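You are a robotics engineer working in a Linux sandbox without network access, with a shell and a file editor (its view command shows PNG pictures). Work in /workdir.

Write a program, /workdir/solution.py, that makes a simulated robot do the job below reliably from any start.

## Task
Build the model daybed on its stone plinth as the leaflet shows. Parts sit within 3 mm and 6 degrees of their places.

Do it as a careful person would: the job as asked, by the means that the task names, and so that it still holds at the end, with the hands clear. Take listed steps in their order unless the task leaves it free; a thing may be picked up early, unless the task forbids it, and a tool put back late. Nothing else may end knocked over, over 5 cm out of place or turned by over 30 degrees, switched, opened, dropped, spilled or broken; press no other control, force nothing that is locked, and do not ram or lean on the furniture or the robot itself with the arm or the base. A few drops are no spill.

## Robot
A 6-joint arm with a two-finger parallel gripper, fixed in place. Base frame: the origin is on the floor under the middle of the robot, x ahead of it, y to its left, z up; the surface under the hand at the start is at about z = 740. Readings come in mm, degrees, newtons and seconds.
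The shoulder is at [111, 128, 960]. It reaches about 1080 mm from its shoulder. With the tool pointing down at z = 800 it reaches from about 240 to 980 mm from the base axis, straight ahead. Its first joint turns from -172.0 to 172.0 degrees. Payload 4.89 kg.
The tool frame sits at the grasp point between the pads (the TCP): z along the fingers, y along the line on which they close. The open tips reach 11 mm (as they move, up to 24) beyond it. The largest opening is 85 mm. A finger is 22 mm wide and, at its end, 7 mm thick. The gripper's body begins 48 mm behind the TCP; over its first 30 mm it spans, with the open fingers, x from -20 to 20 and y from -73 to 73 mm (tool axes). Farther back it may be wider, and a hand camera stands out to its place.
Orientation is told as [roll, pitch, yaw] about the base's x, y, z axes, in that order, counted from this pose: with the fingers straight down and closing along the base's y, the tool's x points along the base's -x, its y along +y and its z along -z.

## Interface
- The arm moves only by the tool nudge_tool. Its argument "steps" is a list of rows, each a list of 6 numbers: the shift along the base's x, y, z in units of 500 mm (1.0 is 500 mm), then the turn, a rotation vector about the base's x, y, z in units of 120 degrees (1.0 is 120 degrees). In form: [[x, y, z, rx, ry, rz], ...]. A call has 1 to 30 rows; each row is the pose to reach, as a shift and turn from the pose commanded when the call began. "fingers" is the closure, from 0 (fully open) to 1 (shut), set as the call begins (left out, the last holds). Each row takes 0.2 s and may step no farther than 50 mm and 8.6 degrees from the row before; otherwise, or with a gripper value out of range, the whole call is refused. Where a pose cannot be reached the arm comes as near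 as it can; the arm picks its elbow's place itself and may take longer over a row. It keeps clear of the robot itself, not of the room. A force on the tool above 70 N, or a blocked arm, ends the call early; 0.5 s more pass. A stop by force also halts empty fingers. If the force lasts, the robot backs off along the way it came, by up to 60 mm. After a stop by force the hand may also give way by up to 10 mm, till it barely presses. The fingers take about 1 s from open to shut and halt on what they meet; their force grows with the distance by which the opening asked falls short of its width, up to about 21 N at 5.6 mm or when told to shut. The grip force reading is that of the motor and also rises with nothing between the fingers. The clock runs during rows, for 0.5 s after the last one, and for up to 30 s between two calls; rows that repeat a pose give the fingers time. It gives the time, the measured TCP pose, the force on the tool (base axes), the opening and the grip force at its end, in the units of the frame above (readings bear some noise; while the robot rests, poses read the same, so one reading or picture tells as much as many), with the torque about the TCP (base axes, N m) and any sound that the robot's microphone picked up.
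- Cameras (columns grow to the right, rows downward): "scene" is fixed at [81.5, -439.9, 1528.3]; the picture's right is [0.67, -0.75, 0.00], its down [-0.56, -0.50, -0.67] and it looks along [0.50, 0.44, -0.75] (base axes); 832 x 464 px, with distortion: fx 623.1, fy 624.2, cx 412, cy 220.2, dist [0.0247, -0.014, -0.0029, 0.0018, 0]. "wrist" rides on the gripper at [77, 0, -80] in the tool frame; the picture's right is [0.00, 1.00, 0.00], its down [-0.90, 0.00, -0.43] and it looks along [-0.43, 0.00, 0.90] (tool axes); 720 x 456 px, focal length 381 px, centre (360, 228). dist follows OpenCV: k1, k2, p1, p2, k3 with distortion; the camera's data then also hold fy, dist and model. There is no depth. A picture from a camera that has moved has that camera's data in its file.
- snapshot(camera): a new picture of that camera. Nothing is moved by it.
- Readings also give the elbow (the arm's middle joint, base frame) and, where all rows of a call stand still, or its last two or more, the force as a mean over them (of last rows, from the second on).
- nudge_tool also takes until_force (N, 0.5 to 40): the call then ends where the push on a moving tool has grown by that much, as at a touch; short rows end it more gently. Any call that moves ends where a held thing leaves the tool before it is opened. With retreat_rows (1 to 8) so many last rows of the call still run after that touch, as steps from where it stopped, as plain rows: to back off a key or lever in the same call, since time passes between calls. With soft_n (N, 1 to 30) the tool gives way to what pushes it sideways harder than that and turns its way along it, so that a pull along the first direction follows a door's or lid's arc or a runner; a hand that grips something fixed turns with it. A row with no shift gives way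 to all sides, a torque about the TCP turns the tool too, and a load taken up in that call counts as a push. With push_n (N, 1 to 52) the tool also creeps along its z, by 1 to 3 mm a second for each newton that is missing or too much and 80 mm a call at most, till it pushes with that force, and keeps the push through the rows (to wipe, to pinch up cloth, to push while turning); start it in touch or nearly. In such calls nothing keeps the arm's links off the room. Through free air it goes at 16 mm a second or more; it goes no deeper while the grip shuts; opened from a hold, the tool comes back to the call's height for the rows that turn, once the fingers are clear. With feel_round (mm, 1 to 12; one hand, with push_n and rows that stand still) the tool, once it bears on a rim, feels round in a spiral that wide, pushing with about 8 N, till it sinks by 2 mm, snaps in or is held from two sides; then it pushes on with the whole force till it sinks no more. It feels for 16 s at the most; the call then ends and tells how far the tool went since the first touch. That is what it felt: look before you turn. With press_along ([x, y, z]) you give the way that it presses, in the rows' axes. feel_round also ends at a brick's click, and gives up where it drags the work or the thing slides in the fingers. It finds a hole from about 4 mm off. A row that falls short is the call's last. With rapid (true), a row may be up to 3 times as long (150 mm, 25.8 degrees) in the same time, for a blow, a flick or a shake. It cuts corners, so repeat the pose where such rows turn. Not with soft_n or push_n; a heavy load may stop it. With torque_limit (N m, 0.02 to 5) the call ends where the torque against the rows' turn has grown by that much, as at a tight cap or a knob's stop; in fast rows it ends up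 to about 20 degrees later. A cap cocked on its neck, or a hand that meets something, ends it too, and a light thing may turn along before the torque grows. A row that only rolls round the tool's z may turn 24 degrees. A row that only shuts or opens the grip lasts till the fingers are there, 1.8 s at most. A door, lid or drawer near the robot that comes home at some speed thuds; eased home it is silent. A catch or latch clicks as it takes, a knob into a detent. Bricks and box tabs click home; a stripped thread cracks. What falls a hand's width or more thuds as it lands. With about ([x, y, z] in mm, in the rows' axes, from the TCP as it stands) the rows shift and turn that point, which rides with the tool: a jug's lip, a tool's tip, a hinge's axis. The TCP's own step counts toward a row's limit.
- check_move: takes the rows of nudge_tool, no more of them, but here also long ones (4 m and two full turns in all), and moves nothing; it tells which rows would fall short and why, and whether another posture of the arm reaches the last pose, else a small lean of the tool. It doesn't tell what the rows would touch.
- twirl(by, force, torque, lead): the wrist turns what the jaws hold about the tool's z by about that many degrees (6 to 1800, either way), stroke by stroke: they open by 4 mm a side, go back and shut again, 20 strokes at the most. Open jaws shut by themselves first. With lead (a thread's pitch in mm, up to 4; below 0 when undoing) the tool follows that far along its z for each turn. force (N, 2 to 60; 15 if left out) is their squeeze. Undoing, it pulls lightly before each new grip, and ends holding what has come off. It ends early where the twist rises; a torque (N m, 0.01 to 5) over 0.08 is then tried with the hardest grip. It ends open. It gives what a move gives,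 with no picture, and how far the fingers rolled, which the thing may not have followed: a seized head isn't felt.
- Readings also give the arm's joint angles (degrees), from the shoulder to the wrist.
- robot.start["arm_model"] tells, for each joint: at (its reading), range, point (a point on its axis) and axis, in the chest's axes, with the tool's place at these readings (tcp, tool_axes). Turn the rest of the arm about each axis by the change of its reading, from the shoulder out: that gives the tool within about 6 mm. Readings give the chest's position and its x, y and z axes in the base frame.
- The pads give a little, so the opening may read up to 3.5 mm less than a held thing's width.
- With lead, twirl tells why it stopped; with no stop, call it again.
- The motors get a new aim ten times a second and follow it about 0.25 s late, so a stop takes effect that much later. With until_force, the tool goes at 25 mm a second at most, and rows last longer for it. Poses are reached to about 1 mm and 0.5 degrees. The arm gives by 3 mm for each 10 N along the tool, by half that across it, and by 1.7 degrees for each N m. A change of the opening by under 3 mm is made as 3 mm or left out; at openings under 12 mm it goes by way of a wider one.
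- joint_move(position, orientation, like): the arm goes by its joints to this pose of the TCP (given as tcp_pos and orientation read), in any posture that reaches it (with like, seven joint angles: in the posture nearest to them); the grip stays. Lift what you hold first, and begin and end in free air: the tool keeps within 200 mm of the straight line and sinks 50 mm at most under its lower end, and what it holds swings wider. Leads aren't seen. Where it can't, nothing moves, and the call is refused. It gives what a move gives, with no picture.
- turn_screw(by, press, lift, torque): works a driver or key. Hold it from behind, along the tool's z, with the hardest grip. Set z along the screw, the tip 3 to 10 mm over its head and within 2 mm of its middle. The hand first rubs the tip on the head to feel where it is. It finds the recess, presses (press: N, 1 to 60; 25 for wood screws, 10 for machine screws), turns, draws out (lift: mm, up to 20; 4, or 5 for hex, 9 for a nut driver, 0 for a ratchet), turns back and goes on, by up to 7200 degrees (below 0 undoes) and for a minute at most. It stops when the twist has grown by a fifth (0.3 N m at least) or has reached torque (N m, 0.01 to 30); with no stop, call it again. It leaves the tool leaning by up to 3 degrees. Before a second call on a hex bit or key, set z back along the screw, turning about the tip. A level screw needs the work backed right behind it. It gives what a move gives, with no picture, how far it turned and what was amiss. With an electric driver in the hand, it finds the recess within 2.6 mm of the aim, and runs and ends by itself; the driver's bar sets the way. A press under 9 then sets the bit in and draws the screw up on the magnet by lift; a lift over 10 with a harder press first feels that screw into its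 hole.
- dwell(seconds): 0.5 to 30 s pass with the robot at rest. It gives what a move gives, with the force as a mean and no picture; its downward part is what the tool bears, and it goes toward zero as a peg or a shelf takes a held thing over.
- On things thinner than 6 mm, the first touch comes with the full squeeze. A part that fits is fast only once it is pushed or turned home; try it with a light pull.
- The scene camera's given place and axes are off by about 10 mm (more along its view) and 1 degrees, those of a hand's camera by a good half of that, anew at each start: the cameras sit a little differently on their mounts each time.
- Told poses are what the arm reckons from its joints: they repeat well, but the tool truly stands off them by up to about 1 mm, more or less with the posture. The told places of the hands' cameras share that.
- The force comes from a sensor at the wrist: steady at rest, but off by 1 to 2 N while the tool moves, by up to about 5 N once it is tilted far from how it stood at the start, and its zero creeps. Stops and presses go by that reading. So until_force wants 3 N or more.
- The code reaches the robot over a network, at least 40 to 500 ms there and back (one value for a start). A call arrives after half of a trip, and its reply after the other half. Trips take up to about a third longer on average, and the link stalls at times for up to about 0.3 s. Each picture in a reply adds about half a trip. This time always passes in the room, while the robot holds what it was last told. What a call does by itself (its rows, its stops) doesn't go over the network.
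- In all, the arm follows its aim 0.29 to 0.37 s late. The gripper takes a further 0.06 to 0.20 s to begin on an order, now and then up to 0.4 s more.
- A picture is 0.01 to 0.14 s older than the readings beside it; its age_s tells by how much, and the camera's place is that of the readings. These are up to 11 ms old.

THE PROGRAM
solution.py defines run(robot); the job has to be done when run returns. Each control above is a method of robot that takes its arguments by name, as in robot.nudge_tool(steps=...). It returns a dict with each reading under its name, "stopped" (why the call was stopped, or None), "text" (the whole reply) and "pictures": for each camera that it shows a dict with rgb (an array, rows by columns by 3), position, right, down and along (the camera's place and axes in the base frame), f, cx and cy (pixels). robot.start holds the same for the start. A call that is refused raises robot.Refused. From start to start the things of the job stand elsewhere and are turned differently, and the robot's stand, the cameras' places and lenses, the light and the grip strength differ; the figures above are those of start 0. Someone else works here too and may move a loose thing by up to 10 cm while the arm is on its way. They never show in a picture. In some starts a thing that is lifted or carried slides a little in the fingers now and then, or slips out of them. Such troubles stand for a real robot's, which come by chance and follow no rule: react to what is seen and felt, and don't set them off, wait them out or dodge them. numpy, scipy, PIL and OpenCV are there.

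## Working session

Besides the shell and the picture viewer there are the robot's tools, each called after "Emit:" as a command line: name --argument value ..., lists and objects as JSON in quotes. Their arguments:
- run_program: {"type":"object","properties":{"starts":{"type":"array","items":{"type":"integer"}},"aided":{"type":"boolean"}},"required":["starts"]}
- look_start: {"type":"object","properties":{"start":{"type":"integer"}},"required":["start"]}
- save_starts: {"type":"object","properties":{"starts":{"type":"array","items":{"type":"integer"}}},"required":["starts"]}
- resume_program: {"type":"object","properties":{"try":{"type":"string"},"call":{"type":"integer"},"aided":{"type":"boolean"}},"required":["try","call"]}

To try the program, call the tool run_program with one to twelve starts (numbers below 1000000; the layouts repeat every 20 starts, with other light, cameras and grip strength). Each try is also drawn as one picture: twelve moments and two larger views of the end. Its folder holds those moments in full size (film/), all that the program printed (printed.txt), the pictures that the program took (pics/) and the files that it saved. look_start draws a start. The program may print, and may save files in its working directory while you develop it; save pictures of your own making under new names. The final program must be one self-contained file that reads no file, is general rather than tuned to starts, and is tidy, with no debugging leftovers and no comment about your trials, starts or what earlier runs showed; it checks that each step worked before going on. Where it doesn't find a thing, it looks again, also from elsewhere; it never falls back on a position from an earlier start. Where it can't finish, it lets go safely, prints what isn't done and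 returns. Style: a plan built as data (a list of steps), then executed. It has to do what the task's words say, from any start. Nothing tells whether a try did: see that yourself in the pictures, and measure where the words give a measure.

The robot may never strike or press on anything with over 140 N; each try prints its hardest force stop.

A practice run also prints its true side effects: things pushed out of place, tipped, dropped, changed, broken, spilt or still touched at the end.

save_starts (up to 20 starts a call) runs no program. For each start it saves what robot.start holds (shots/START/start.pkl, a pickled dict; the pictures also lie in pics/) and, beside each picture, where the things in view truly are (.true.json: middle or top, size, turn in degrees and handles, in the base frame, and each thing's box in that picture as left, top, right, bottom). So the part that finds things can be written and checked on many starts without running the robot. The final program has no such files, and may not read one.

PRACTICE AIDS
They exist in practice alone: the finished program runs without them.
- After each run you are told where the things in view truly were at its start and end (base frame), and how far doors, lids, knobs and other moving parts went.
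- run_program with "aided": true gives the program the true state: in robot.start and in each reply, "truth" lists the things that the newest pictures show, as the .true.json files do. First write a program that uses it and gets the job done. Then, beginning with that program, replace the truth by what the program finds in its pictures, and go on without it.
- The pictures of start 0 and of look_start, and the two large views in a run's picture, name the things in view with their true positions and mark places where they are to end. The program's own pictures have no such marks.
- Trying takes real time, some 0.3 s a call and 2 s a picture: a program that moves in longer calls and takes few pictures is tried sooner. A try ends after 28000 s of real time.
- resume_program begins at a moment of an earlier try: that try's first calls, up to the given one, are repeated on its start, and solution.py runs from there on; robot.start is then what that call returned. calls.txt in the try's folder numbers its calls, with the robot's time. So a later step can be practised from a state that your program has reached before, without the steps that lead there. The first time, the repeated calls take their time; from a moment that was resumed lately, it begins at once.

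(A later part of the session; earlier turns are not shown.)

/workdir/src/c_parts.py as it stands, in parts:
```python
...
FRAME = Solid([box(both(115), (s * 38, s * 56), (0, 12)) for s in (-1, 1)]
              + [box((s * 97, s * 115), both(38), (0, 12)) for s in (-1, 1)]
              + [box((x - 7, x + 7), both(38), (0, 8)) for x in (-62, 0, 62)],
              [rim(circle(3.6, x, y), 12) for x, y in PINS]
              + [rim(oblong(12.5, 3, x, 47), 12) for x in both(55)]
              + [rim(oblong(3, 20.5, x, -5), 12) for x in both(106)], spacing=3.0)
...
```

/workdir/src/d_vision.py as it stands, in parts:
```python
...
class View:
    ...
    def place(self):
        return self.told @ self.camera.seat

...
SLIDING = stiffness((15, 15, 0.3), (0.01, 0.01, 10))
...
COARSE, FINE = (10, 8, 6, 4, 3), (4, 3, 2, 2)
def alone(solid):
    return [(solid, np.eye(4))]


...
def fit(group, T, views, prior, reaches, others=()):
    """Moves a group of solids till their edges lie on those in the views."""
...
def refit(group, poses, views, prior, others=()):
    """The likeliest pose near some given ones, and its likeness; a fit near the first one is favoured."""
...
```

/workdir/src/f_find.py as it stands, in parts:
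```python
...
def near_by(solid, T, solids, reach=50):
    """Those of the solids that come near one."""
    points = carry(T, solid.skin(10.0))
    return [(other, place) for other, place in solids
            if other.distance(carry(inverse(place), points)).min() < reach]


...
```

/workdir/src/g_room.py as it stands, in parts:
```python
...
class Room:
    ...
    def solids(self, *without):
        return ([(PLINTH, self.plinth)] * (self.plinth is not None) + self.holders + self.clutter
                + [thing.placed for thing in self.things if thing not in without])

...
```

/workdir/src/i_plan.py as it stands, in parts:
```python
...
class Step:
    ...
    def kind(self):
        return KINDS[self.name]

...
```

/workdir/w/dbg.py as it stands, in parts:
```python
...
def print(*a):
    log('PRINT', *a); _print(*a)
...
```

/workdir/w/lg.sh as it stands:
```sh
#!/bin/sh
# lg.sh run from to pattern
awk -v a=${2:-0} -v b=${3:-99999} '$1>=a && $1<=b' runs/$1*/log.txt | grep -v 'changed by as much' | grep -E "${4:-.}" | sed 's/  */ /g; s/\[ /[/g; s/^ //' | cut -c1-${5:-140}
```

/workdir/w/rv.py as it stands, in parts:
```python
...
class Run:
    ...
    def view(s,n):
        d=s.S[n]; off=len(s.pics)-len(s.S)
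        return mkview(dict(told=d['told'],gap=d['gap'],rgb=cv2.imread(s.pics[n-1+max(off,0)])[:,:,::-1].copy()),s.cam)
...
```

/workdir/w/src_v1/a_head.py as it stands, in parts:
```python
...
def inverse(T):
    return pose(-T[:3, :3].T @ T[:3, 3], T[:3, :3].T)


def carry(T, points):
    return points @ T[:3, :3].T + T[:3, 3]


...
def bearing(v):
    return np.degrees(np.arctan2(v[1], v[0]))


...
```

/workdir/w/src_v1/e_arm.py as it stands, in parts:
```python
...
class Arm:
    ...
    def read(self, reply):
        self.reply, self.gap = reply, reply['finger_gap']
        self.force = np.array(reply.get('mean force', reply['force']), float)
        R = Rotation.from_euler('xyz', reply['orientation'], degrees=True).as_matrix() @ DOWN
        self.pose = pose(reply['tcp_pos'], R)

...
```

```bash
cd /workdir && w/lg.sh 012_start3 0 99999 'STEP|PRINT| in |in:|inspect|pressed|stopped|park|shove|set down|!|seated|check' 130 | awk '$1<800' | cut -d' ' -f1- | head -120
```

```text
69.4 #028 STEP leg (-104.00 -45.00 6) from [470. 139. 771.] cost 0.1 w18 tip[0, 4, 19] tilt 0/0 gaps 36/30 drop 0.0
106.9 #032 in short 0.24 force [-3.4 -1. 7.9] at [0.25 -0.2 0.23 0.09 0.05 -0.26]
110.3 #033 inspect [0.06 -0.31 -0.29 -0.04 0.03 -0.04] 0.89 0.89
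110.3 #033 STEP leg (-104.00 45.00 6) from [526. -138. 771.] cost 0.1 w18 tip[0, 4, 19] tilt 0/0 gaps 36/30 drop 0.0
135.0 #037 in short 0.14 force [-2.7 -0.7 8.8] at [0.1 -0.18 0.15 0.08 0.03 0.14]
138.2 #038 inspect [0.05 0.04 -0.19 0.05 -0.17 0.48] 0.95 0.97
138.2 #038 STEP leg (104.00 -45.00 6) from [724. -127. 771.] cost 0.1 w18 tip[0, 4, 19] tilt 0/0 gaps 36/30 drop 0.0
161.3 #042 in short 0.31 force [-0.7 0. 0.5] at [0.36 -0.15 0.3 0.16 0. -0.23]
164.1 #043 inspect [-0.06 -0.13 -0.27 0.04 0.14 -0.18] 0.89 0.89
164.1 #043 STEP leg (104.00 45.00 6) from [769. 16. 771.] cost 0.1 w18 tip[-4, 0, 19] tilt 0/0 gaps 36/30 drop 0.0
183.6 #047 in short 0.15 force [-2.1 1. 7.9] at [-0.02 0.25 0.16 -0.1 0.11 -0.08]
187.1 #048 inspect [-0.24 -0.25 -0.39 -0.04 0.16 0.15] 0.88 0.91
187.1 #048 STEP short apron (-104.40 0 34) from [926. -173. 751.] cost 0.2 w18 tip[10, 0, 12] tilt 0/0 gaps 36/30 drop 0.0
212.6 #055 in short 0.04 force [-1.7 -0.6 8.3] at [-0.16 -0.24 0.03 0.1 0.06 0.06]
216.0 #056 inspect [-0.05 -0.07 -0.57 -0.16 0.35 0.12] 0.92 0.95
216.0 #056 STEP short apron (104.40 0 34) from [838. -50. 753.] cost 0.2 w18 tip[0, 0, 15] tilt 0/0 gaps 36/30 drop 0.0
234.1 #060 in short 0.24 force [-0.8 0.3 6.4] at [0.3 -0.1 0.24 0. 0.1 -0.17]
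237.3 #061 inspect [0.62 0.02 -0.33 -0.04 0.37 -0.02] 0.91 1.01
237.3 #061 STEP long apron (0 -45.60 34) from [800. 182. 756.] cost 0.5 w18 tip[40, 0, 15] tilt 0/0 gaps 36/30 drop 0.0
256.9 #065 in short -0.59 force [-1.4 0. 6.4] at [0.3 0.19 -0.48 -0.17 0.11 -0.01]
260.3 #066 inspect [0.1 -0.01 -0.7 -0.51 0.02 0.01] 0.95 0.95
260.3 #066 STEP long apron (0 45.60 34) from [750. 182. 755.] cost 0.5 w18 tip[40, 0, 15] tilt 0/0 gaps 36/30 drop 0.0
275.1 #070 in short -1.26 force [-2.1 -0.6 4.4] at [0.01 0.09 -1.22 -0.07 -0.09 0.14]
278.6 #071 inspect [-0. 0.15 -0.71 -0.56 0.02 0.05] 0.92 0.95
278.6 #071 STEP seat frame (0 0 56) from [634. 411. 746.] cost 0.2 w14 tip[0, 0, 2] tilt 0/0 gaps 32/26 drop 0.0
297.2 #073 !stopped stopped in row 13: the held thing left the tool; the commanded pose is now the measured one
297.2 #073 !travel [2.93 82.22 19.17 0. -0. 0.59] [-1.6 -0.2 0.3] t: 297.2
297.2 #073 !lost seat frame [628.85 266.57 845.44] goal [625.94 184.25 795.27] gap 0.00
298.7 #073 PRINT Trying again: the seat frame is not in the fingers
312.1 #077 STEP seat frame (0 0 56) from [636. 290. 806.] cost 0.4 w14 tip[0, 0, 2] tilt 6/0 gaps 32/26 drop 0.0
339.1 #084 in short -0.14 force [-2.2 -0.5 5.7] at [0.03 0.04 -0.14 -0.3 -0.1 0.21]
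342.4 #085 inspect [0.08 0.07 -0.19 -0.1 0.04 0.01] 0.81 0.81
342.4 #085 STEP yellow pad (0 -19.10 64) from [671. 516. 746.] cost 0.4 w37 tip[-30, 0, 6] tilt 0/0 gaps 55/49 drop 0.0
362.6 #089 in short 3.32 force [-0.5 -0.6 1.1] at [-0.12 -0.09 3.27 0.1 0.16 -0.04]
367.1 #091 in short 2.94 force [-1.2 -0.4 0.9] at [0.09 -0.21 2.94 -0.01 -0.34 -0.05]
372.5 #093 in short 3.98 force [-0.7 -0.3 1. ] at [-0.12 0.03 4.05 -0.12 -0.04 -0.01]
381.3 #097 in short -0.15 force [-0.8 -0.3 1.3] at [0.34 -1.4 -0.08 -0.12 -0.04 -0.04]
384.3 #098 inspect [0.62 -0.21 -0.32 -0.12 0.01 0.14] 0.60 0.95
384.3 #098 STEP red pad (0 18.60 64) from [710. 585. 746.] cost 6.1 w37 tip[-50, 0, 8] tilt 0/0 gaps 55/49 drop 5.8
384.3 #098 shove
412.9 #102 check red pad [706.22 539.92 746. ] [0.08 0.5 -1.66 -0. 0. 0.04] 0.76
412.9 #102 STEP red pad (0 18.60 64) from [706. 540. 746.] cost 2.8 w37 tip[30, 0, 8] tilt 0/0 gaps 55/49 drop 5.8
430.1 #106 in short 0.41 force [-1. 0.6 0.7] at [-0.17 -0.34 6.11 0.19 -0.04 -0.12]
437.7 #106 pressed -0.41 [-2.8 -0.3 6.8]
439.2 #107 inspect [-0.56 -0.28 1.24 1.31 -0.03 -0.2 ] 0.44 0.63
439.2 #107 STEP bolster (-86 0 76) from [729. -68. 748.] cost 0.1 w16 tip[0, 0, 3] tilt 0/0 gaps 34/28 drop 0.0
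459.2 #112 in short 0.39 force [-1.2 0. 1.1] at [0.25 0.57 0.38 0.1 -0.15 -0.04]
462.2 #113 inspect [0.65 0.52 -0.19 -0.02 0.57 0.11] 0.42 0.56
462.2 #113 STEP bolster (86 0 76) from [795. -152. 748.] cost 0.1 w16 tip[0, 0, 3] tilt 0/0 gaps 34/28 drop 0.0
480.1 #117 in short 0.58 force [-0.6 0.1 1. ] at [0.32 0.25 0.58 -0. -0.05 -0.16]
482.9 #118 inspect [1.02 0.07 -0.34 0.02 0.68 0.31] 0.44 0.56
482.9 #118 STEP low table (0 0 76) from [448. 5. 752.] cost 0.3 w46 tip[0, 0, 12] tilt 0/0 gaps 64/58 drop 0.0
502.6 #123 PRINT Trying again: the plinth is not where it was
511.4 #124 set down 0.22 [-0.3 -0.1 0.5]
520.3 #126 STEP low table (0 0 76) from [449. 6. 751.] cost 0.3 w46 tip[0, 0, 12] tilt 1/0 gaps 64/58 drop 0.0
541.0 #130 in short -0.67 force [-0.4 -1. 1.2] at [0.25 -0.38 -0.66 -0.4 0.09 0.12]
544.0 #131 inspect [0.5 -0.29 -0.32 -0.68 -0.17 0.42] 0.57 0.63
544.0 #131 STEP cushion (-50 0 76) from [535. -198. 747.] cost 0.1 w36 tip[0, 0, 3] tilt 0/0 gaps 54/48 drop 0.0
570.2 #135 in short 0.43 force [-0.4 0.6 0.8] at [-0.09 -0.21 0.43 -0.1 -0.04 0.18]
573.2 #136 inspect [-0.37 -0.03 0.25 0.24 -0.16 0.38] 0.51 0.59
573.2 #136 STEP cushion (50 0 76) from [629. -165. 747.] cost 0.1 w36 tip[0, 0, 3] tilt 0/0 gaps 54/48 drop 0.0
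598.9 #140 in short 0.57 force [0. 0.1 1.1] at [0.59 0.26 0.57 -0.1 0.06 -0.15]
601.7 #141 inspect [0.77 -0.05 0.41 -0.02 -0.27 -0.35] 0.40 0.54
601.7 #141 STEP backrest (0 47 58) from [853. 182. 767.] cost 0.3 w8 tip[45, 0, 24] tilt 0/0 gaps 26/20 drop 0.0
632.8 #146 in short 1.10 force [-1.3 0. 1.8] at [0.31 0.26 1.47 0.47 -0.06 0.18]
635.8 #147 inspect [0.16 -0.4 0.13 -0.34 -0.13 0.32] 0.43 0.47
635.8 #147 STEP armrest (-106 -5 58) from [605. -67. 758.] cost 2.0 w8 tip[0, 0, 30] tilt 0/0 gaps 26/20 drop 4.2
656.9 #151 in short 0.21 force [-0.7 1.5 0.5] at [0.21 -0.51 4.41 0.19 -0.14 -0.1 ]
664.4 #151 pressed 0.19 [-1.1 0.4 1.6]
665.9 #152 inspect [-0. 0.05 0.09 0.15 0.14 -0.08] 0.46 0.46
665.9 #152 STEP armrest (106 -5 58) from [605. -113. 758.] cost 2.0 w8 tip[0, 0, 30] tilt 0/0 gaps 26/20 drop 4.2
689.7 #159 in short 0.74 force [-0.8 -0.6 0.4] at [0.05 0.64 4.94 0.19 -0.18 0.02]
697.5 #159 pressed -0.06 [-0.7 0.1 1. ]
699.0 #160 inspect [0.62 0.28 -0.14 -0.03 0.1 0.56] 0.39 0.47
712.0 #164 check low table [626.82 183.95 825.97] [0.1 0.21 -0.12 -0. 0. -0.5 ] 0.60
712.0 #164 seated 0.60 [0.1 0.21 -0.12 -0. 0. -0.5 ]
712.0 #164 check bolster [628.64 269.92 821.33] [1.36 2.35 -0.3 4.98 -0.36 -0.36] 0.69
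712.0 #164 seated 0.30 [1.36 2.35 -0.3 4.98 -0.36 -0.36]
712.0 #164 check bolster [624.99 97.96 821.62] [0.77 1.84 0.28 -0. 0. -0.47] 0.64
712.0 #164 seated 0.23 [0.77 1.84 0.28 -0. 0. -0.47]
712.0 #164 check cushion [625.75 133.95 820.96] [0.58 1.52 -0.85 -0. -0. 0.12] 0.73
712.0 #164 seated 0.40 [0.58 1.52 -0.85 -0. -0. 0.12]
712.0 #164 check cushion [627.87 233.93 820.79] [-0.15 1.37 -0.39 0. -0. 0.17] 0.69
712.0 #164 seated 0.41 [-0.15 1.37 -0.39 0. -0. 0.17]
712.0 #164 STEP bolster (-86 0 76) None
712.0 #164 PRINT Trying again: there is no way to take the bolster
727.7 #168 check low table [627.19 183.65 825.99] [0.21 0.15 -0.19 0. -0. -0.35] 0.54
727.7 #168 seated 0.53 [0.21 0.15 -0.19 0. -0. -0.35]
727.7 #168 check bolster [629.95 271.62 821. ] [0.2 -0.44 0.66 -0. 0. 0.15] 0.66
727.7 #168 check bolster [625.76 99.8 821.9 ] [0.04 -0.88 0.67 -4.72 1.25 -0.33] 0.59
727.7 #168 check cushion [626.7 135.17 820.13] [-0.03 0.42 0.37 -0. -0. -0.21] 0.69
727.7 #168 seated 0.42 [0.55 1.94 -0.48 -0. -0. -0.1 ]
727.7 #168 check cushion [628.26 233.63 820.81] [-0.3 1.58 -0.25 -0. -0. 0.84] 0.66
727.7 #168 seated 0.38 [-0.3 1.58 -0.25 -0. -0. 0.84]
727.7 #168 STEP bolster (-86 0 76) None
727.7 #168 PRINT Trying again: there is no way to take the bolster
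744.6 #172 check low table [627.21 183.73 826.02] [0.24 0.14 -0.19 0. -0. -0.38] 0.52
744.6 #172 seated 0.52 [0.24 0.14 -0.19 0. -0. -0.38]
744.6 #172 check bolster [630.15 271.18 821.66] [0.08 0.1 0.04 -0. 0. -0.04] 0.65
744.6 #172 check bolster [625.97 99.55 822.54] [0.01 0.11 0.04 -0. -0. 0.03] 0.62
744.6 #172 check cushion [626.67 135.59 820.5 ] [-0.13 -0.38 0.02 -2.37 0.66 -0.06] 0.69
744.6 #172 check cushion [628.29 233.71 820.83] [-0.19 1.54 -0.5 0. -0. 1.06] 0.70
744.6 #172 seated 0.38 [-0.19 1.54 -0.5 0. -0. 1.06]
744.6 #172 STEP bolster (-86 0 76) None
744.6 #172 PRINT Trying again: there is no way to take the bolster
762.5 #176 check low table [627.18 183.75 826.02] [0.13 0.16 -0.03 0. -0. -0.43] 0.54
762.5 #176 seated 0.53 [0.13 0.16 -0.03 0. -0. -0.43]
762.5 #176 check bolster [630.23 271.28 821.7 ] [-0.06 -0.01 0.06 -0. 0. 0.1 ] 0.65
762.5 #176 check bolster [625.97 99.66 822.59] [-0.09 0.09 0.17 -0. -0. -0.11] 0.62
762.5 #176 check cushion [626.61 135.5 820.52] [-0.12 0.04 0.13 -0. 0. -0.1 ] 0.71
762.5 #176 check cushion [628.08 235.27 820.34] [-0.07 0.05 0.12 0. -0. 0.25] 0.68
762.5 #176 seated 0.35 [-0.26 1.6 -0.37 0. -0. 1.32]
762.5 #176 STEP bolster (-86 0 76) None
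762.5 #176 PRINT Trying again: there is no way to take the bolster
780.6 #180 check low table [627.13 183.74 826.01] [0.16 0.14 -0.1 0. -0. -0.53] 0.54
780.6 #180 seated 0.52 [0.16 0.14 -0.1 0. -0. -0.53]
780.6 #180 check bolster [630.17 271.27 821.75] [-0.04 -0.02 0.02 -0. 0. -0.06] 0.65
780.6 #180 check bolster [625.88 99.75 822.75] [-0.09 0.04 -0.01 -0. -0. 0.1 ] 0.62
780.6 #180 check cushion [626.5 135.54 820.64] [-0.03 -0.07 -0.21 -0. 0. -0.07] 0.74
780.6 #180 check cushion [628.03 235.27 820.33] [-0.22 0.06 0.42 -0. -0. 0.41] 0.68
```

View /workdir/runs/012_start3/film.png

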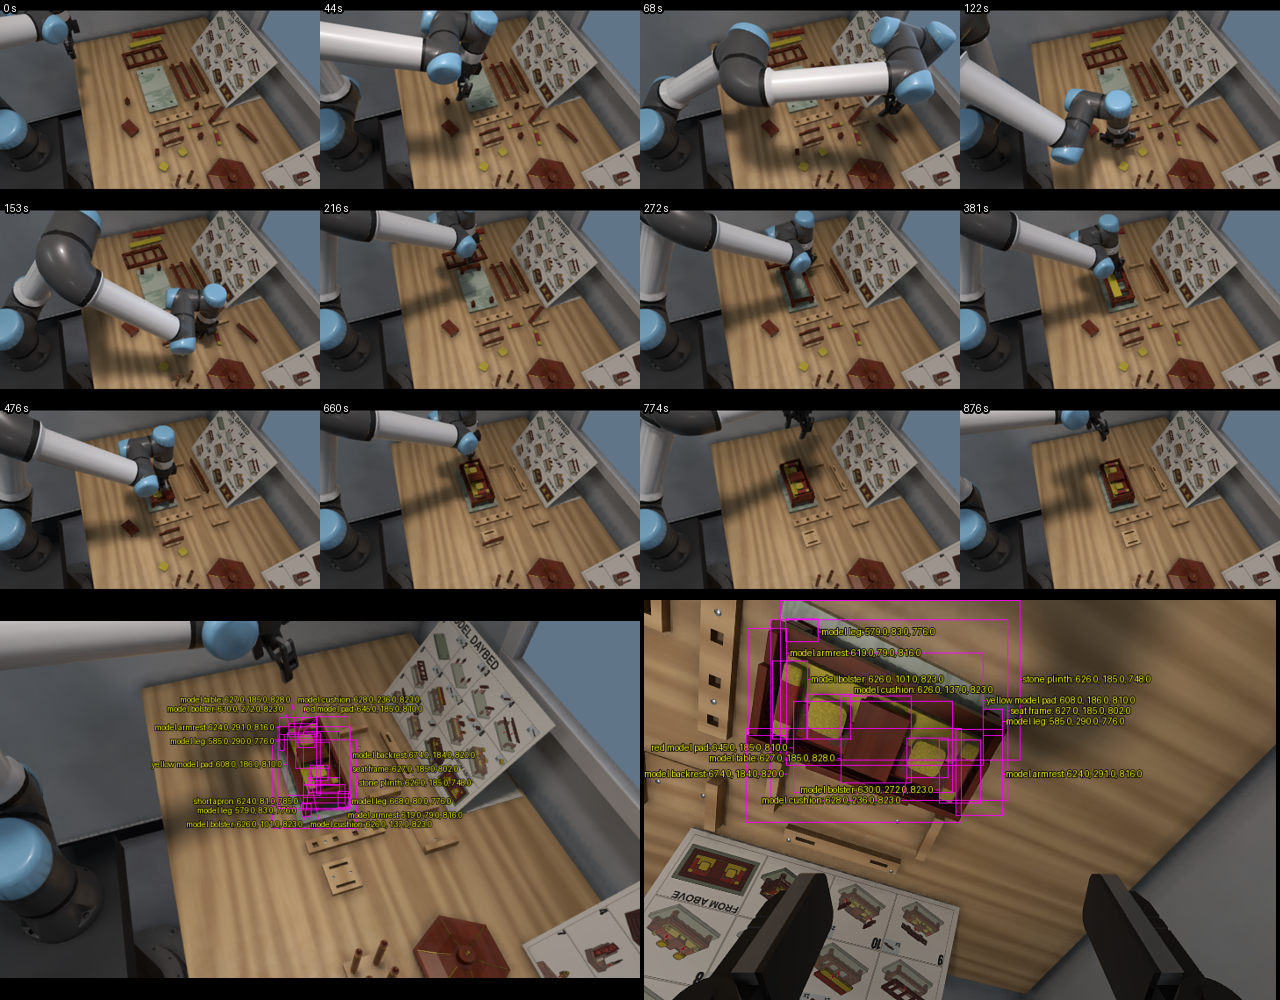

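```bash
cd /workdir && cat > w/pl.py <<'E'
import sys; a=sys.argv[1:]; sys.argv=sys.argv[:1]
exec(open('/workdir/w/rv.py').read().split("if __name__")[0])
R=Run(a[0]); out=[]
for n in range(int(a[1]),min(int(a[2]),max(R.S))+1,int(a[3]) if len(a)>3 else 1):
    d=R.S[n]; P=d['plinth']
    if P is not None: out.append('#%d %.1f %.1f %.1f %.2f'%(n,*P[:3,3],bearing(P[:3,0])))
print(' | '.join(out))
E
python3 w/pl.py 012_start3 10 180 4; w/lg.sh 012_start3 0 700 'plinth|model' | awk '{print $2,$4,$5,$6,$7,$8}' | tr '\n' '|' | cut -c1-3000; echo; w/lg.sh 012_start0 0 99999 'STEP|PRINT| in |in:|inspect|pressed|stopped|park|shove|set down|!|seated|check' 120 | awk '$1>180' | head -70
```

```text
#10 626.2 184.3 739.1 88.42 | #14 626.2 184.3 739.1 -91.58 | #18 626.2 184.3 739.1 -91.58 | #22 626.2 184.3 739.1 -91.58 | #26 626.2 184.3 739.1 -91.58 | #30 626.2 184.3 739.1 -91.58 | #34 626.8 183.9 738.9 -91.72 | #38 626.3 184.3 739.1 -91.62 | #42 625.8 184.6 739.0 -91.50 | #46 625.6 184.5 738.9 -91.34 | #50 625.7 184.1 739.1 -91.68 | #54 626.5 184.4 739.4 -91.64 | #58 626.6 184.3 739.4 -91.63 | #62 625.8 184.8 739.0 -91.56 | #66 626.4 184.6 739.1 -91.57 | #70 625.9 184.1 739.1 -91.63 | #74 625.9 184.3 739.3 -91.43 | #78 626.7 184.0 739.1 -91.58 | #82 626.5 184.4 739.3 -91.57 | #86 626.5 184.2 739.2 -91.39 | #90 626.9 184.5 739.3 -91.40 | #94 626.8 184.4 739.2 -91.41 | #98 626.7 184.6 739.2 -91.39 | #102 626.7 184.3 739.2 -91.38 | #106 626.8 184.4 739.2 -91.38 | #110 626.7 184.3 739.1 -91.40 | #114 626.9 184.2 739.5 -91.42 | #118 626.1 184.6 739.3 -91.46 | #122 628.2 184.4 739.4 -91.40 | #126 628.2 184.3 739.3 -91.43 | #130 626.4 184.3 739.2 -91.43 | #134 626.4 184.2 739.2 -91.44 | #138 626.9 184.2 739.0 -91.41 | #142 626.4 184.3 739.0 -91.39 | #146 626.3 184.1 738.7 -91.38 | #150 626.4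 184.2 738.7 -91.34 | #154 626.8 183.9 738.8 -91.39 | #158 626.1 184.5 738.5 -91.48 | #162 626.1 184.2 738.4 -91.39 | #166 626.7 183.8 738.2 -91.23 | #170 627.1 183.5 738.2 -91.24 | #174 627.1 183.6 738.2 -91.26 | #178 627.1 183.6 738.2 -91.27
#008 [626.17 184.29 739.09] 88.42 misfit|#031 [0.66 0.16 -0.18] 0.08 1.19|#032 [0.11 -0.16 0.08] 0.03 1.18|#033 [-0.14 -0.38 -0.12] 0.20 0.92|#036 [-0.57 0.63 0.12] 0.11 0.91|#037 [0.11 -0.23 0.15] 0.01 0.88|#038 [-0.17 -0.24 -0.16] 0.15 0.92|#041 [-0.38 0.54 0.07] 0.26 1.03|#042 [-0.01 -0.01 0.01] 0.03 1.04|#043 [-0.16 -0.11 -0.15] 0.20 0.91|#046 [0.09 -0.37 0.31] 0.35 0.88|#047 [0.02 0.09 0.22] 0.10 0.82|#048 [-0. -0.1 -0.3] 0.08 0.88|#051 [0.91 0.41 0.16] 0.14 0.97|#052 [-0.14 -0.26 0.13] 0.22 0.97|#053 [0.03 0.1 -0.04] 0.12 0.97|#054 [-0.02 -0.01 0.05] 0.11 0.97|#055 [0.03 0. 0.02] 0.09 0.96|#056 [0.07 -0.1 -0.03] 0.02 0.88|#059 [-0.97 0.61 -0.17] 0.20 0.99|#060 [0.04 -0. -0.13] 0.00 0.97|#061 [0.17 -0.08 -0.09] 0.13 0.91|#064 [0.44 -0.22 -0.03] 0.07 0.88|#065 [0.15 -0.02 0.07] 0.06 0.85|#066 [0.27 -0.25 -0.09] 0.10 0.91|#069 [-0.82 -0.17 0.12] 0.16 0.79|#070 [0.16 0.12 0.15] 0.04 0.78|#071 [-0.09 -0.01 0.01] 0.24 0.84|#077 [0.72 -0.2 -0.16] 0.15 0.61|#080 [-0.31 0.46 0.06] 0.01 0.60|#081 [0.16 -0.06 0.16] 0.00 0.50|#082 [-0.03 0.26 0.01] 0.01 0.54|#083 [-0. -0.32 0.11] 0.03 0.53|#084 [-0.1 0.11 0.02] 0.04 0.48|#085 [0.17 -0.28 -0.25] 0.16 0.68|#088 [0.36 0.18 -0.07] 0.01 0.84|#089 [-0.01 0.11 0.2 ] 0.00|#091 [-0.06 -0.03 -0.12] 0.01 0.78|#093 [-0.04 -0.06 -0.01] 0.02 0.74|#095 [0.19 0.17 0.09] 0.01 0.80|#096 [0.07 -0.14 0.02] 0.00 0.74|#097 [-0.31 0.12 -0.08] 0.01 0.79|#098 [-0.06 -0.26 -0.05] 0.01 0.83|#105 [0.16 0.08 0. ] 0.00|#106 [0.04 0.02 0.1 ] 0.01|#107 [-0.14 -0.05 -0.18] 0.03 0.86|#110 [0.23 0. 0.15] 0.02 0.84|#111 [-0.17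 0.09 0.1 ] 0.01|#112 [0.13 -0.16 0.11] 0.01 0.79|#113 [-0.08 -0.12 0. ] 0.05|#116 [-0.85 0.35 -0.14] 0.02 0.81|#117 [0.08 0.07 -0.01] 0.01 0.80|#118 [-0. -0.03 -0.01] 0.03 0.79|#121 [2.12 -0.2 0.07] 0.08 0.40|#122 [-0.02 -0.07 -0.12] 0.04 0.34|#123 [0.22 -0.1 -0.02] 0.04 0.25|#123 Trying again: the plinth is|#126 [-1.33 0.05 -0.1 ] 0.00|#129 [-0.43 -0.03 0.05] 0.00 0.67|#130 [0.07 -0.09 0.07] 0.00 0.59|#131 [-0.09 0.01 -0.03] 0.01 0.81|#134 [0.32 0.2 -0.12] 0.04 1.06|#135 [-0.15 -0.08 0.08] 0.01 1.07|#136 [0.29 -0.14 -0.16] 0.02 1.05|#139 [-0.31 0.01 -0.04] 0.06 0.74|#140 [-0.13 0.01 0.01] 0.00 0.78|#141 [-0.05 0.07 -0.03] 0.08 0.83|#144 [-0.06 -0.1 -0.18] 0.02 0.79|#145 [-0.02 -0.07 -0.09] 0.01 0.79|#146 [-0.05 0.03 -0.03] 0.00 0.81|#147 [0.11 0.05 -0.03] 0.04 0.63|#150 [0.62 0.19 -0.03] 0.05 0.78|#151 [0.12 0.07 0.18] 0.09 0.77|#152 [-0.29 -0.51 0.03] 0.09 0.67|#155 [-0.9 0.5 -0.19] 0.03 0.71|#156 [0.24 0.07 -0.06] 0.06 0.72|#157 [-0.06 -0.06 -0.08] 0.06 0.78|#158 [0.09 -0.02 -0.05] 0.05 0.79|#159 [-0.03 0.07 0.05] 0.10 0.78|#160 [-0.04 -0.32 -0.11] 0.03 0.66|

190.1 #045 in short 0.39 force [-0.6 0.2 1.3] at [-0.35 0.69 0.38 0.1 -0.2 0.36]
193.6 #046 inspect [-0.05 -0.07 0.04 -0.12 0.01 0.57] 1.00 1.00
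193.6 #046 STEP leg (104.00 45.00 6) from [596. -344. 771.] cost 0.7 w18 tip[0, 4, 19] tilt 10/10 gaps 36/30 drop 0.0
220.5 #050 in short 0.31 force [0.6 -1. 0.6] at [0.62 0.31 0.3 -0.05 0.22 -0.07]
224.0 #051 inspect [0.16 0.06 -0.11 0.14 0.02 -0.71] 0.97 0.98
224.0 #051 STEP short apron (-104.40 0 34) from [815. -142. 761.] cost 0.1 w18 tip[0, 0, 9] tilt 0/0 gaps 36/30 drop 0.0
260.2 #058 in short 0.06 force [0.4 -0.3 1.3] at [0.42 0.29 0.06 -0.04 0.01 0.06]
263.5 #059 inspect [-0.09 0.05 0.44 -0.19 0.58 0. ] 0.98 0.99
263.5 #059 STEP short apron (104.40 0 34) None
263.5 #059 park short apron from [561. -242. 751.] cost 1.4 w70 tip[0, 2, 18] tilt 0/0 gaps 85/82 drop 0
298.9 #062 set down -0.31 [0.1 0. 1.9]
317.2 #066 check low table [424.65 18.29 752. ] [0.16 0.1 -0.78 -0. 0. -0.01] 0.97
317.2 #066 check short apron [379.98 -160.49 750.69] [-0.25 -0.27 0.02 0. -0. 0.01] 1.00
317.2 #066 check armrest [554.55 -212.06 760.35] [0.83 -0.55 -0.9 -0.44 0.75 -0.25] 0.87
317.2 #066 check armrest [554.88 -166.1 759.65] [1.22 -0.42 -0.65 -0. 0. -0.33] 0.93
317.2 #066 check bolster [453.41 -272.92 749.15] [-0.12 -0.47 -1.1 -0. -0. 0.94] 0.71
317.2 #066 STEP short apron (104.40 0 34) from [380. -161. 751.] cost 0.1 w18 tip[0, 0, 9] tilt 0/0 gaps 36/30 drop 0.0
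347.1 #070 in short 0.63 force [1.4 -0.5 0.8] at [0.03 0.37 0.63 0.07 0.25 0.34]
350.4 #071 inspect [-0.26 -0.03 0.06 -0.02 0.66 0.11] 1.00 1.01
350.4 #071 STEP long apron (0 -45.60 34) from [700. 83. 756.] cost 0.5 w18 tip[40, 0, 15] tilt 0/0 gaps 36/30 drop 0.0
377.2 #076 in short -0.14 force [0.3 -1.1 6.8] at [0.12 0.19 -0.04 -0.14 -0. -0.06]
380.9 #077 inspect [-0.02 -0.12 -0.07 -0.11 0. -0.07] 0.94 0.94
380.9 #077 STEP long apron (0 45.60 34) from [750. 83. 756.] cost 0.5 w18 tip[40, 0, 15] tilt 0/0 gaps 36/30 drop 0.0
404.7 #083 in short -0.38 force [-2.3 0.9 7. ] at [-0.27 -0.28 -0.31 -0.11 0.1 0.07]
408.6 #084 inspect [-0.09 0.54 0.05 -0.37 -0.02 0.08] 0.94 0.95
408.6 #084 STEP seat frame (0 0 56) from [604. 306. 746.] cost 0.2 w14 tip[0, 0, 2] tilt 0/0 gaps 32/26 drop 0.0
449.6 #091 in short 0.00 force [-1.2 -0.5 8.1] at [0.06 0.01 0. 0.1 -0.22 0.18]
454.0 #092 inspect [0.09 -0.07 0.02 0.01 0.05 0.03] 0.85 0.85
454.0 #092 STEP yellow pad (0 -19.10 64) from [653. 414. 746.] cost 0.4 w37 tip[-30, 0, 6] tilt 0/0 gaps 55/49 drop 0.0
477.6 #096 in short 2.57 force [0.2 -0.3 1.2] at [0.02 0.11 2.69 0.22 0.05 0.16]
483.9 #098 in short 1.98 force [0.7 -0.5 0.7] at [0.2 -0.07 1.74 -0.45 -0.04 0.08]
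487.6 #099 inspect [0.35 0.24 0.12 -1.33 0.02 -0.03] 0.77 0.97
487.6 #099 STEP red pad (0 18.60 64) None
487.6 #099 shove
518.3 #103 check red pad [609.13 454.5 746. ] [0.58 -0.64 -0.4 0. 0. -0.1 ] 0.78
518.3 #103 STEP red pad (0 18.60 64) from [610. 454. 746.] cost 2.8 w37 tip[-30, 0, 8] tilt 0/0 gaps 55/49 drop 5.8
548.6 #110 in short 0.13 force [1.1 -0.8 1.1] at [0.1 -0.75 6.08 -0.28 -0.05 0.14]
558.0 #110 pressed -0.68 [0.9 -0.4 1. ]
559.7 #111 inspect [-0.97 -0. 0.38 -0.21 0.03 -0.83] 0.61 0.60
559.7 #111 STEP bolster (-86 0 76) from [676. -182. 748.] cost 0.1 w16 tip[0, 0, 3] tilt 0/0 gaps 34/28 drop 0.0
584.5 #115 in short -0.52 force [1.1 -0.5 1.8] at [0.63 -0.05 -0.52 -0.5 -0.14 0.18]
587.8 #116 inspect [0.1 0.07 -0.1 -0.04 0.41 0.04] 0.60 0.59
587.8 #116 STEP bolster (86 0 76) from [453. -273. 748.] cost 0.2 w16 tip[0, 0, 6] tilt 0/0 gaps 34/28 drop 0.0
612.8 #120 in short 3.78 force [0.5 -0.5 1. ] at [0.42 -0.14 3.78 -0.1 0.05 0.41]
616.3 #121 inspect [0.65 0.17 0.33 -0.05 -0.1 -0.04] 0.38 0.44
632.5 #125 check low table [424.81 18.38 752. ] [-0.21 0.09 -0.32 0. -0. -0.11] 0.88
632.5 #125 check armrest [555.62 -212.48 758.26] [-0.89 -0.39 0.48 -0. -0. -0.13] 0.99
632.5 #125 check armrest [556.1 -166.53 758. ] [-1.33 -0.13 0.63 -0. 0. 0.39] 0.93
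632.5 #125 check bolster [575.73 166.51 823.16] [0.27 0.55 -0.71 4.46 0.04 0.13] 0.72
632.5 #125 seated 0.54 [0.27 0.55 -0.71 4.46 0.04 0.13]
632.5 #125 check bolster [572.01 -5.45 823.17] [0.17 -0.19 3.19 0.38 5.93 0.04] 0.65
632.5 #125 seated 0.44 [0.17 -0.19 3.19 0.38 5.93 0.04]
632.5 #125 STEP bolster (86 0 76) from [573. -6. 826.] cost 0.3 w16 tip[0, 0, 6] tilt 6/0 gaps 34/28 drop 0.0
652.0 #129 in short 3.60 force [0.7 -0.1 1.5] at [0.03 -0.27 3.61 0.01 0.26 0.04]
655.5 #130 inspect [0.57 -0.09 0.17 -0.09 -0.11 0.25] 0.41 0.45
655.5 #130 STEP bolster (-86 0 76) from [576. 166. 822.] cost 0.3 w16 tip[0, 0, 6] tilt 4/0 gaps 34/28 drop 0.0
673.5 #134 in short -2.15 force [-0.2 0.8 2.5] at [0.25 0.62 -2.15 0.1 0.22 0.44]
676.8 #135 inspect [-0.3 -1.24 -0.12 -0.05 0.41 0.25] 0.23 0.61
676.8 #135 STEP low table (0 0 76) from [425. 18. 752.] cost 0.3 w46 tip[0, 0, 16] tilt 0/0 gaps 64/58 drop 0.0
705.4 #141 in short 0.45 force [0.2 -0.5 0.1] at [0.28 -0.29 0.45 0.02 0.07 -0.19]
708.9 #142 inspect [1.8 -0.24 -0.17 -0.59 1.31 -0. ] 0.32 0.64
725.0 #146 check low table [573.65 80.53 827.76] [1.54 -0.03 0.69 -0. 0. -0.15] 0.60
725.0 #146 seated 0.37 [1.54 -0.03 0.69 -0. 0. -0.15]
725.0 #146 check bolster [575.51 166.51 823.26] [-0.34 -2.15 0.34 0. -0. 0.47] 0.64
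725.0 #146 seated 0.31 [-0.34 -2.15 0.34 0. -0. 0.47]
725.0 #146 check bolster [571.78 -5.45 823.26] [-0.17 -0.57 3.43 -2.18 6.29 0.02] 0.66
725.0 #146 seated 0.42 [-0.17 -0.57 3.43 -2.18 6.29 0.02]
725.0 #146 STEP bolster (-86 0 76) from [575. 164. 824.] cost 0.1 w16 tip[0, 0, 3] tilt 0/0 gaps 34/28 drop 0.0
745.6 #150 in short 0.26 force [0.9 0.2 1.6] at [0.96 0.21 0.26 0.2 -0.2 0.38]
749.3 #151 inspect [1.14 0.27 -0.06 0.06 0.52 -0.32] 0.49 0.65
```

```bash
cd /workdir && python3 w/rv.py 012_start3 113 118 136 141 -c 200 60 520 300 -k 2 -w 2
```

```text
(no output)
```

View /workdir/w/a.png

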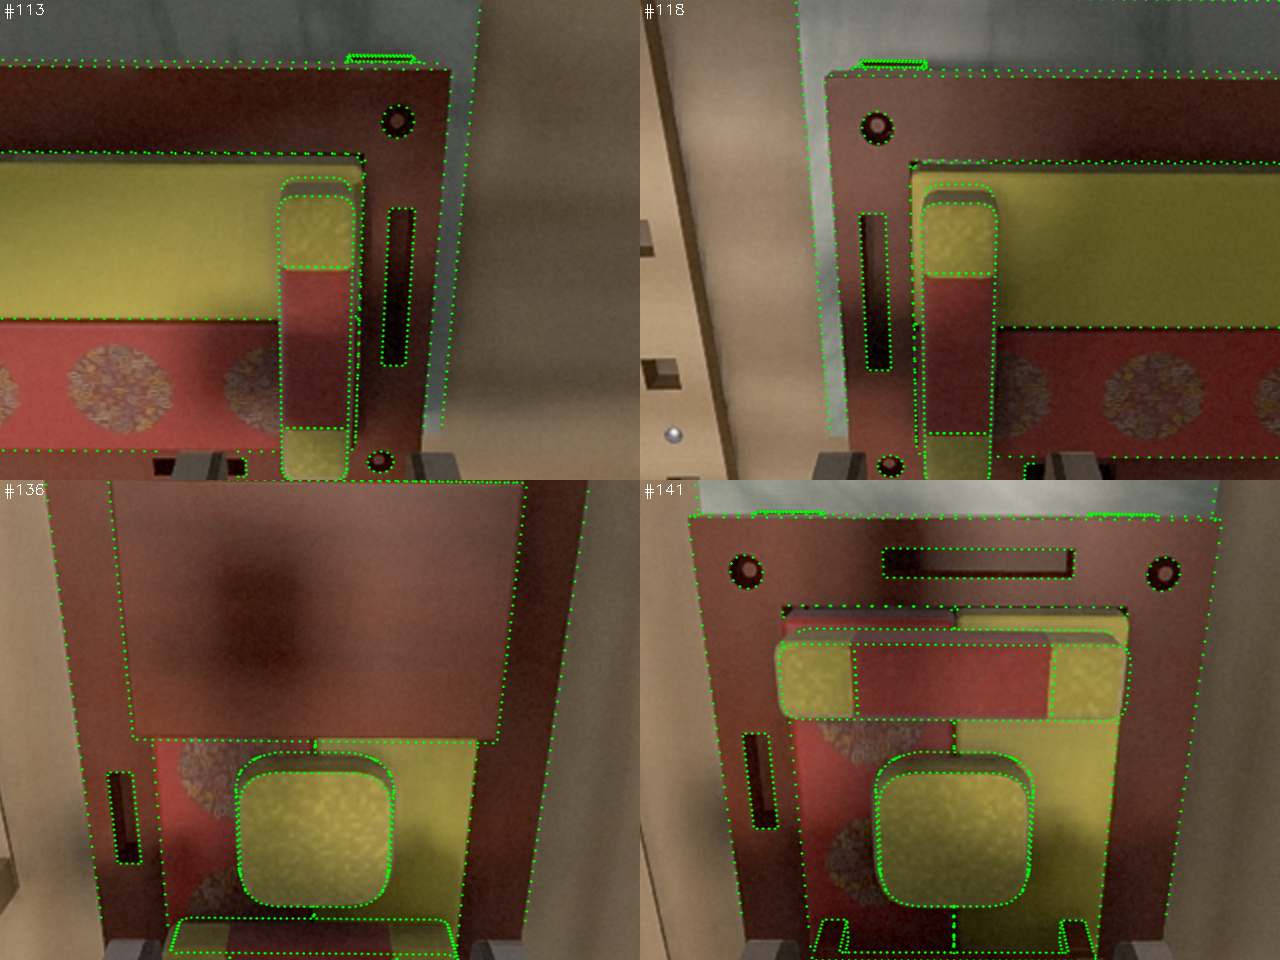

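```bash
cd /workdir && cat > w/t7.py <<'E'
import sys; a=sys.argv[1:]; sys.argv=sys.argv[:1]
exec(open('/workdir/w/rv.py').read().split("if __name__")[0])
R=Run(a[0])
for n in map(int,a[1:]):
    room=R.room(n); v=R.view(n); out=[]
    fr=[t for t in room.things if t.kind.name=='seat frame'][0]
    F=fit(alone(FRAME),fr.pose,[v],SLIDING,FINE,room.solids(fr))
    out.append('frame %s'%(F[:3,3]-room.plinth[:3,3]).round(1))
    for t in room.things:
        if t.built and (not t.built.firm):
            oth=near_by(*t.placed,room.solids(t))
            T,s=refit(alone(t.kind.solid),[t.pose],[v],SLIDING,oth)
            if s>0.3: out.append('%s%+d %s %.2f'%(t.kind.name[:3],t.built.place[0],(carry(inverse(F),T[:3,3])[:2]-t.built.place[:2]).round(1),s))
    print(n,' '.join(out).replace('  ',' '))
E
python3 w/t7.py 012_start3 107 113 118 131 136 141 144 147 150 152 155 160 161 162 163 164;  python3 w/rv.py 012_start3 147 152 160 162 -c 160 40 560 330 -k 2 -w 2
```

```text
107 frame [-0.  0. 55.7] red+0 [-0.3 -0.8] 0.57 yel+0 [0.5 0.5] 0.98
113 frame [ 0.1 -0.1 55.7] red+0 [-0.6 -0.6] 0.49 yel+0 [0.1 0.4] 0.62 bol-86 [-0.6 0.7] 0.54
118 frame [ 0.2 0. 55.7] red+0 [-1.5 -0.2] 0.43 yel+0 [-0.2 0.6] 0.69 bol-86 [-2.  3.3] 0.47 bol+86 [-0.1 0.7] 0.55
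131 frame [ 0.1 0.1 55.8] red+0 [ 0. -0.2] 0.46 yel+0 [-0.1 0.7] 0.67 low+0 [0. 0.2] 0.63 bol-86 [0.1 0.6] 0.38 bol+86 [-0.8 0.8] 0.43
136 frame [ 0.4 -0.1 55.6] red+0 [-0.4 -0.5] 0.49 yel+0 [2.1 0.2] 0.89 low+0 [ 0.3 -0.1] 0.55 bol-86 [0.3 0.6] 0.40 cus-50 [ 0.1 -0.4] 0.60
141 frame [ 0. -0. 55.8] red+0 [-0.7 -0.5] 0.41 yel+0 [-0.6 0.4] 0.77 low+0 [0.4 0.1] 0.55 bol-86 [2.1 0.8] 0.60 bol+86 [0.1 0.8] 0.67 cus+50 [-0.3 0.8] 0.54 cus-50 [ 0.9 -0.2] 0.60
144 frame [ 0.1 -0.1 55.7] red+0 [-0.9 0. ] 0.49 yel+0 [-2.  0.2] 0.82 low+0 [0.4 0.3] 0.63 bol+86 [0.3 0.8] 0.49 cus+50 [-0.2 1.1] 0.40
147 frame [ 0.2 0.1 55.8] red+0 [-3.4 -1.3] 0.39 yel+0 [-0.3 0.1] 0.86 low+0 [ 0.2 -2.4] 0.55 bol-86 [3.5 0.5] 0.66 bol+86 [0.1 0.9] 0.61 cus+50 [-0.5 1.1] 0.44
150 frame [ 0.8 0.2 55.8] red+0 [ 0.7 -0. ] 0.48 yel+0 [0.5 3.2] 0.78 low+0 [ 0.3 -0.3] 0.54 bol-86 [-0.8 1. ] 0.47 cus+50 [-2.3 -0.1] 0.85 cus-50 [-1.1 -1.2] 0.55
152 frame [-0.2 -0.5 55.8] red+0 [2.8 1. ] 0.48 yel+0 [1.1 3. ] 0.70 low+0 [ 0.4 -0.2] 0.46 bol-86 [-0.6 0.9] 0.46 cus+50 [-1.9 -0.1] 0.79 cus-50 [-1.1 -1.1] 0.62
155 frame [-0.3 0.4 55.9] red+0 [-0.7 -0.3] 0.56 yel+0 [-0.1 0.4] 0.78 low+0 [ 0.1 -0.3] 0.50 bol+86 [0.2 0.9] 0.44 cus+50 [-0.6 -0.2] 0.52 cus-50 [ 0.9 -1.7] 0.86
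160 frame [ 0.2 -0.4 55.8] red+0 [-0.9 0.1] 0.50 yel+0 [-1.4 3.2] 0.77 low+0 [-0.3 -0. ] 0.54 bol-86 [-3.  3.5] 0.73 bol+86 [-2.1 1. ] 0.47 cus+50 [-1.4 0.1] 0.58 cus-50 [-0.1 -1. ] 0.74
161 frame [ 1. -0.4 55.8] red+0 [-0.8 -0.8] 0.49 yel+0 [-0.6 0.3] 0.93 low+0 [-0.3 -0.4] 0.68 bol-86 [-1.1 0.7] 0.72 bol+86 [-1.8 0.7] 0.68 cus+50 [-2.1 0.2] 0.64 cus-50 [-1.5 -0.5] 0.75
162 frame [ 0.8 -0.1 55.8] red+0 [-0.2 -0.5] 0.43 yel+0 [-0.8 0.4] 0.79 low+0 [-0.4 0.1] 0.62 bol-86 [-1.1 1. ] 0.71 bol+86 [-1.7 0.8] 0.72 cus+50 [-1.8 0.6] 0.68 cus-50 [-1.1 -0.3] 0.76
163 frame [ 0.7 -0.4 55.9] red+0 [ 0.3 -1. ] 0.53 yel+0 [-1.1 0.2] 0.94 low+0 [-0.2 -0.4] 0.59 bol-86 [-1.  0.8] 0.58 bol+86 [-1.6 0.5] 0.70 cus+50 [-1.4 0.3] 0.75 cus-50 [-1.1 -0.5] 0.64
164 frame [ 0.6 -0.2 55.8] red+0 [-0.2 0.4] 0.45 yel+0 [-1.1 1.1] 0.65 low+0 [-0.1 0.1] 0.58 bol-86 [-0.9 1. ] 0.62 bol+86 [-1.3 1.1] 0.56 cus+50 [-1.6 -0.1] 0.75 cus-50 [-1. -1.] 0.63
```

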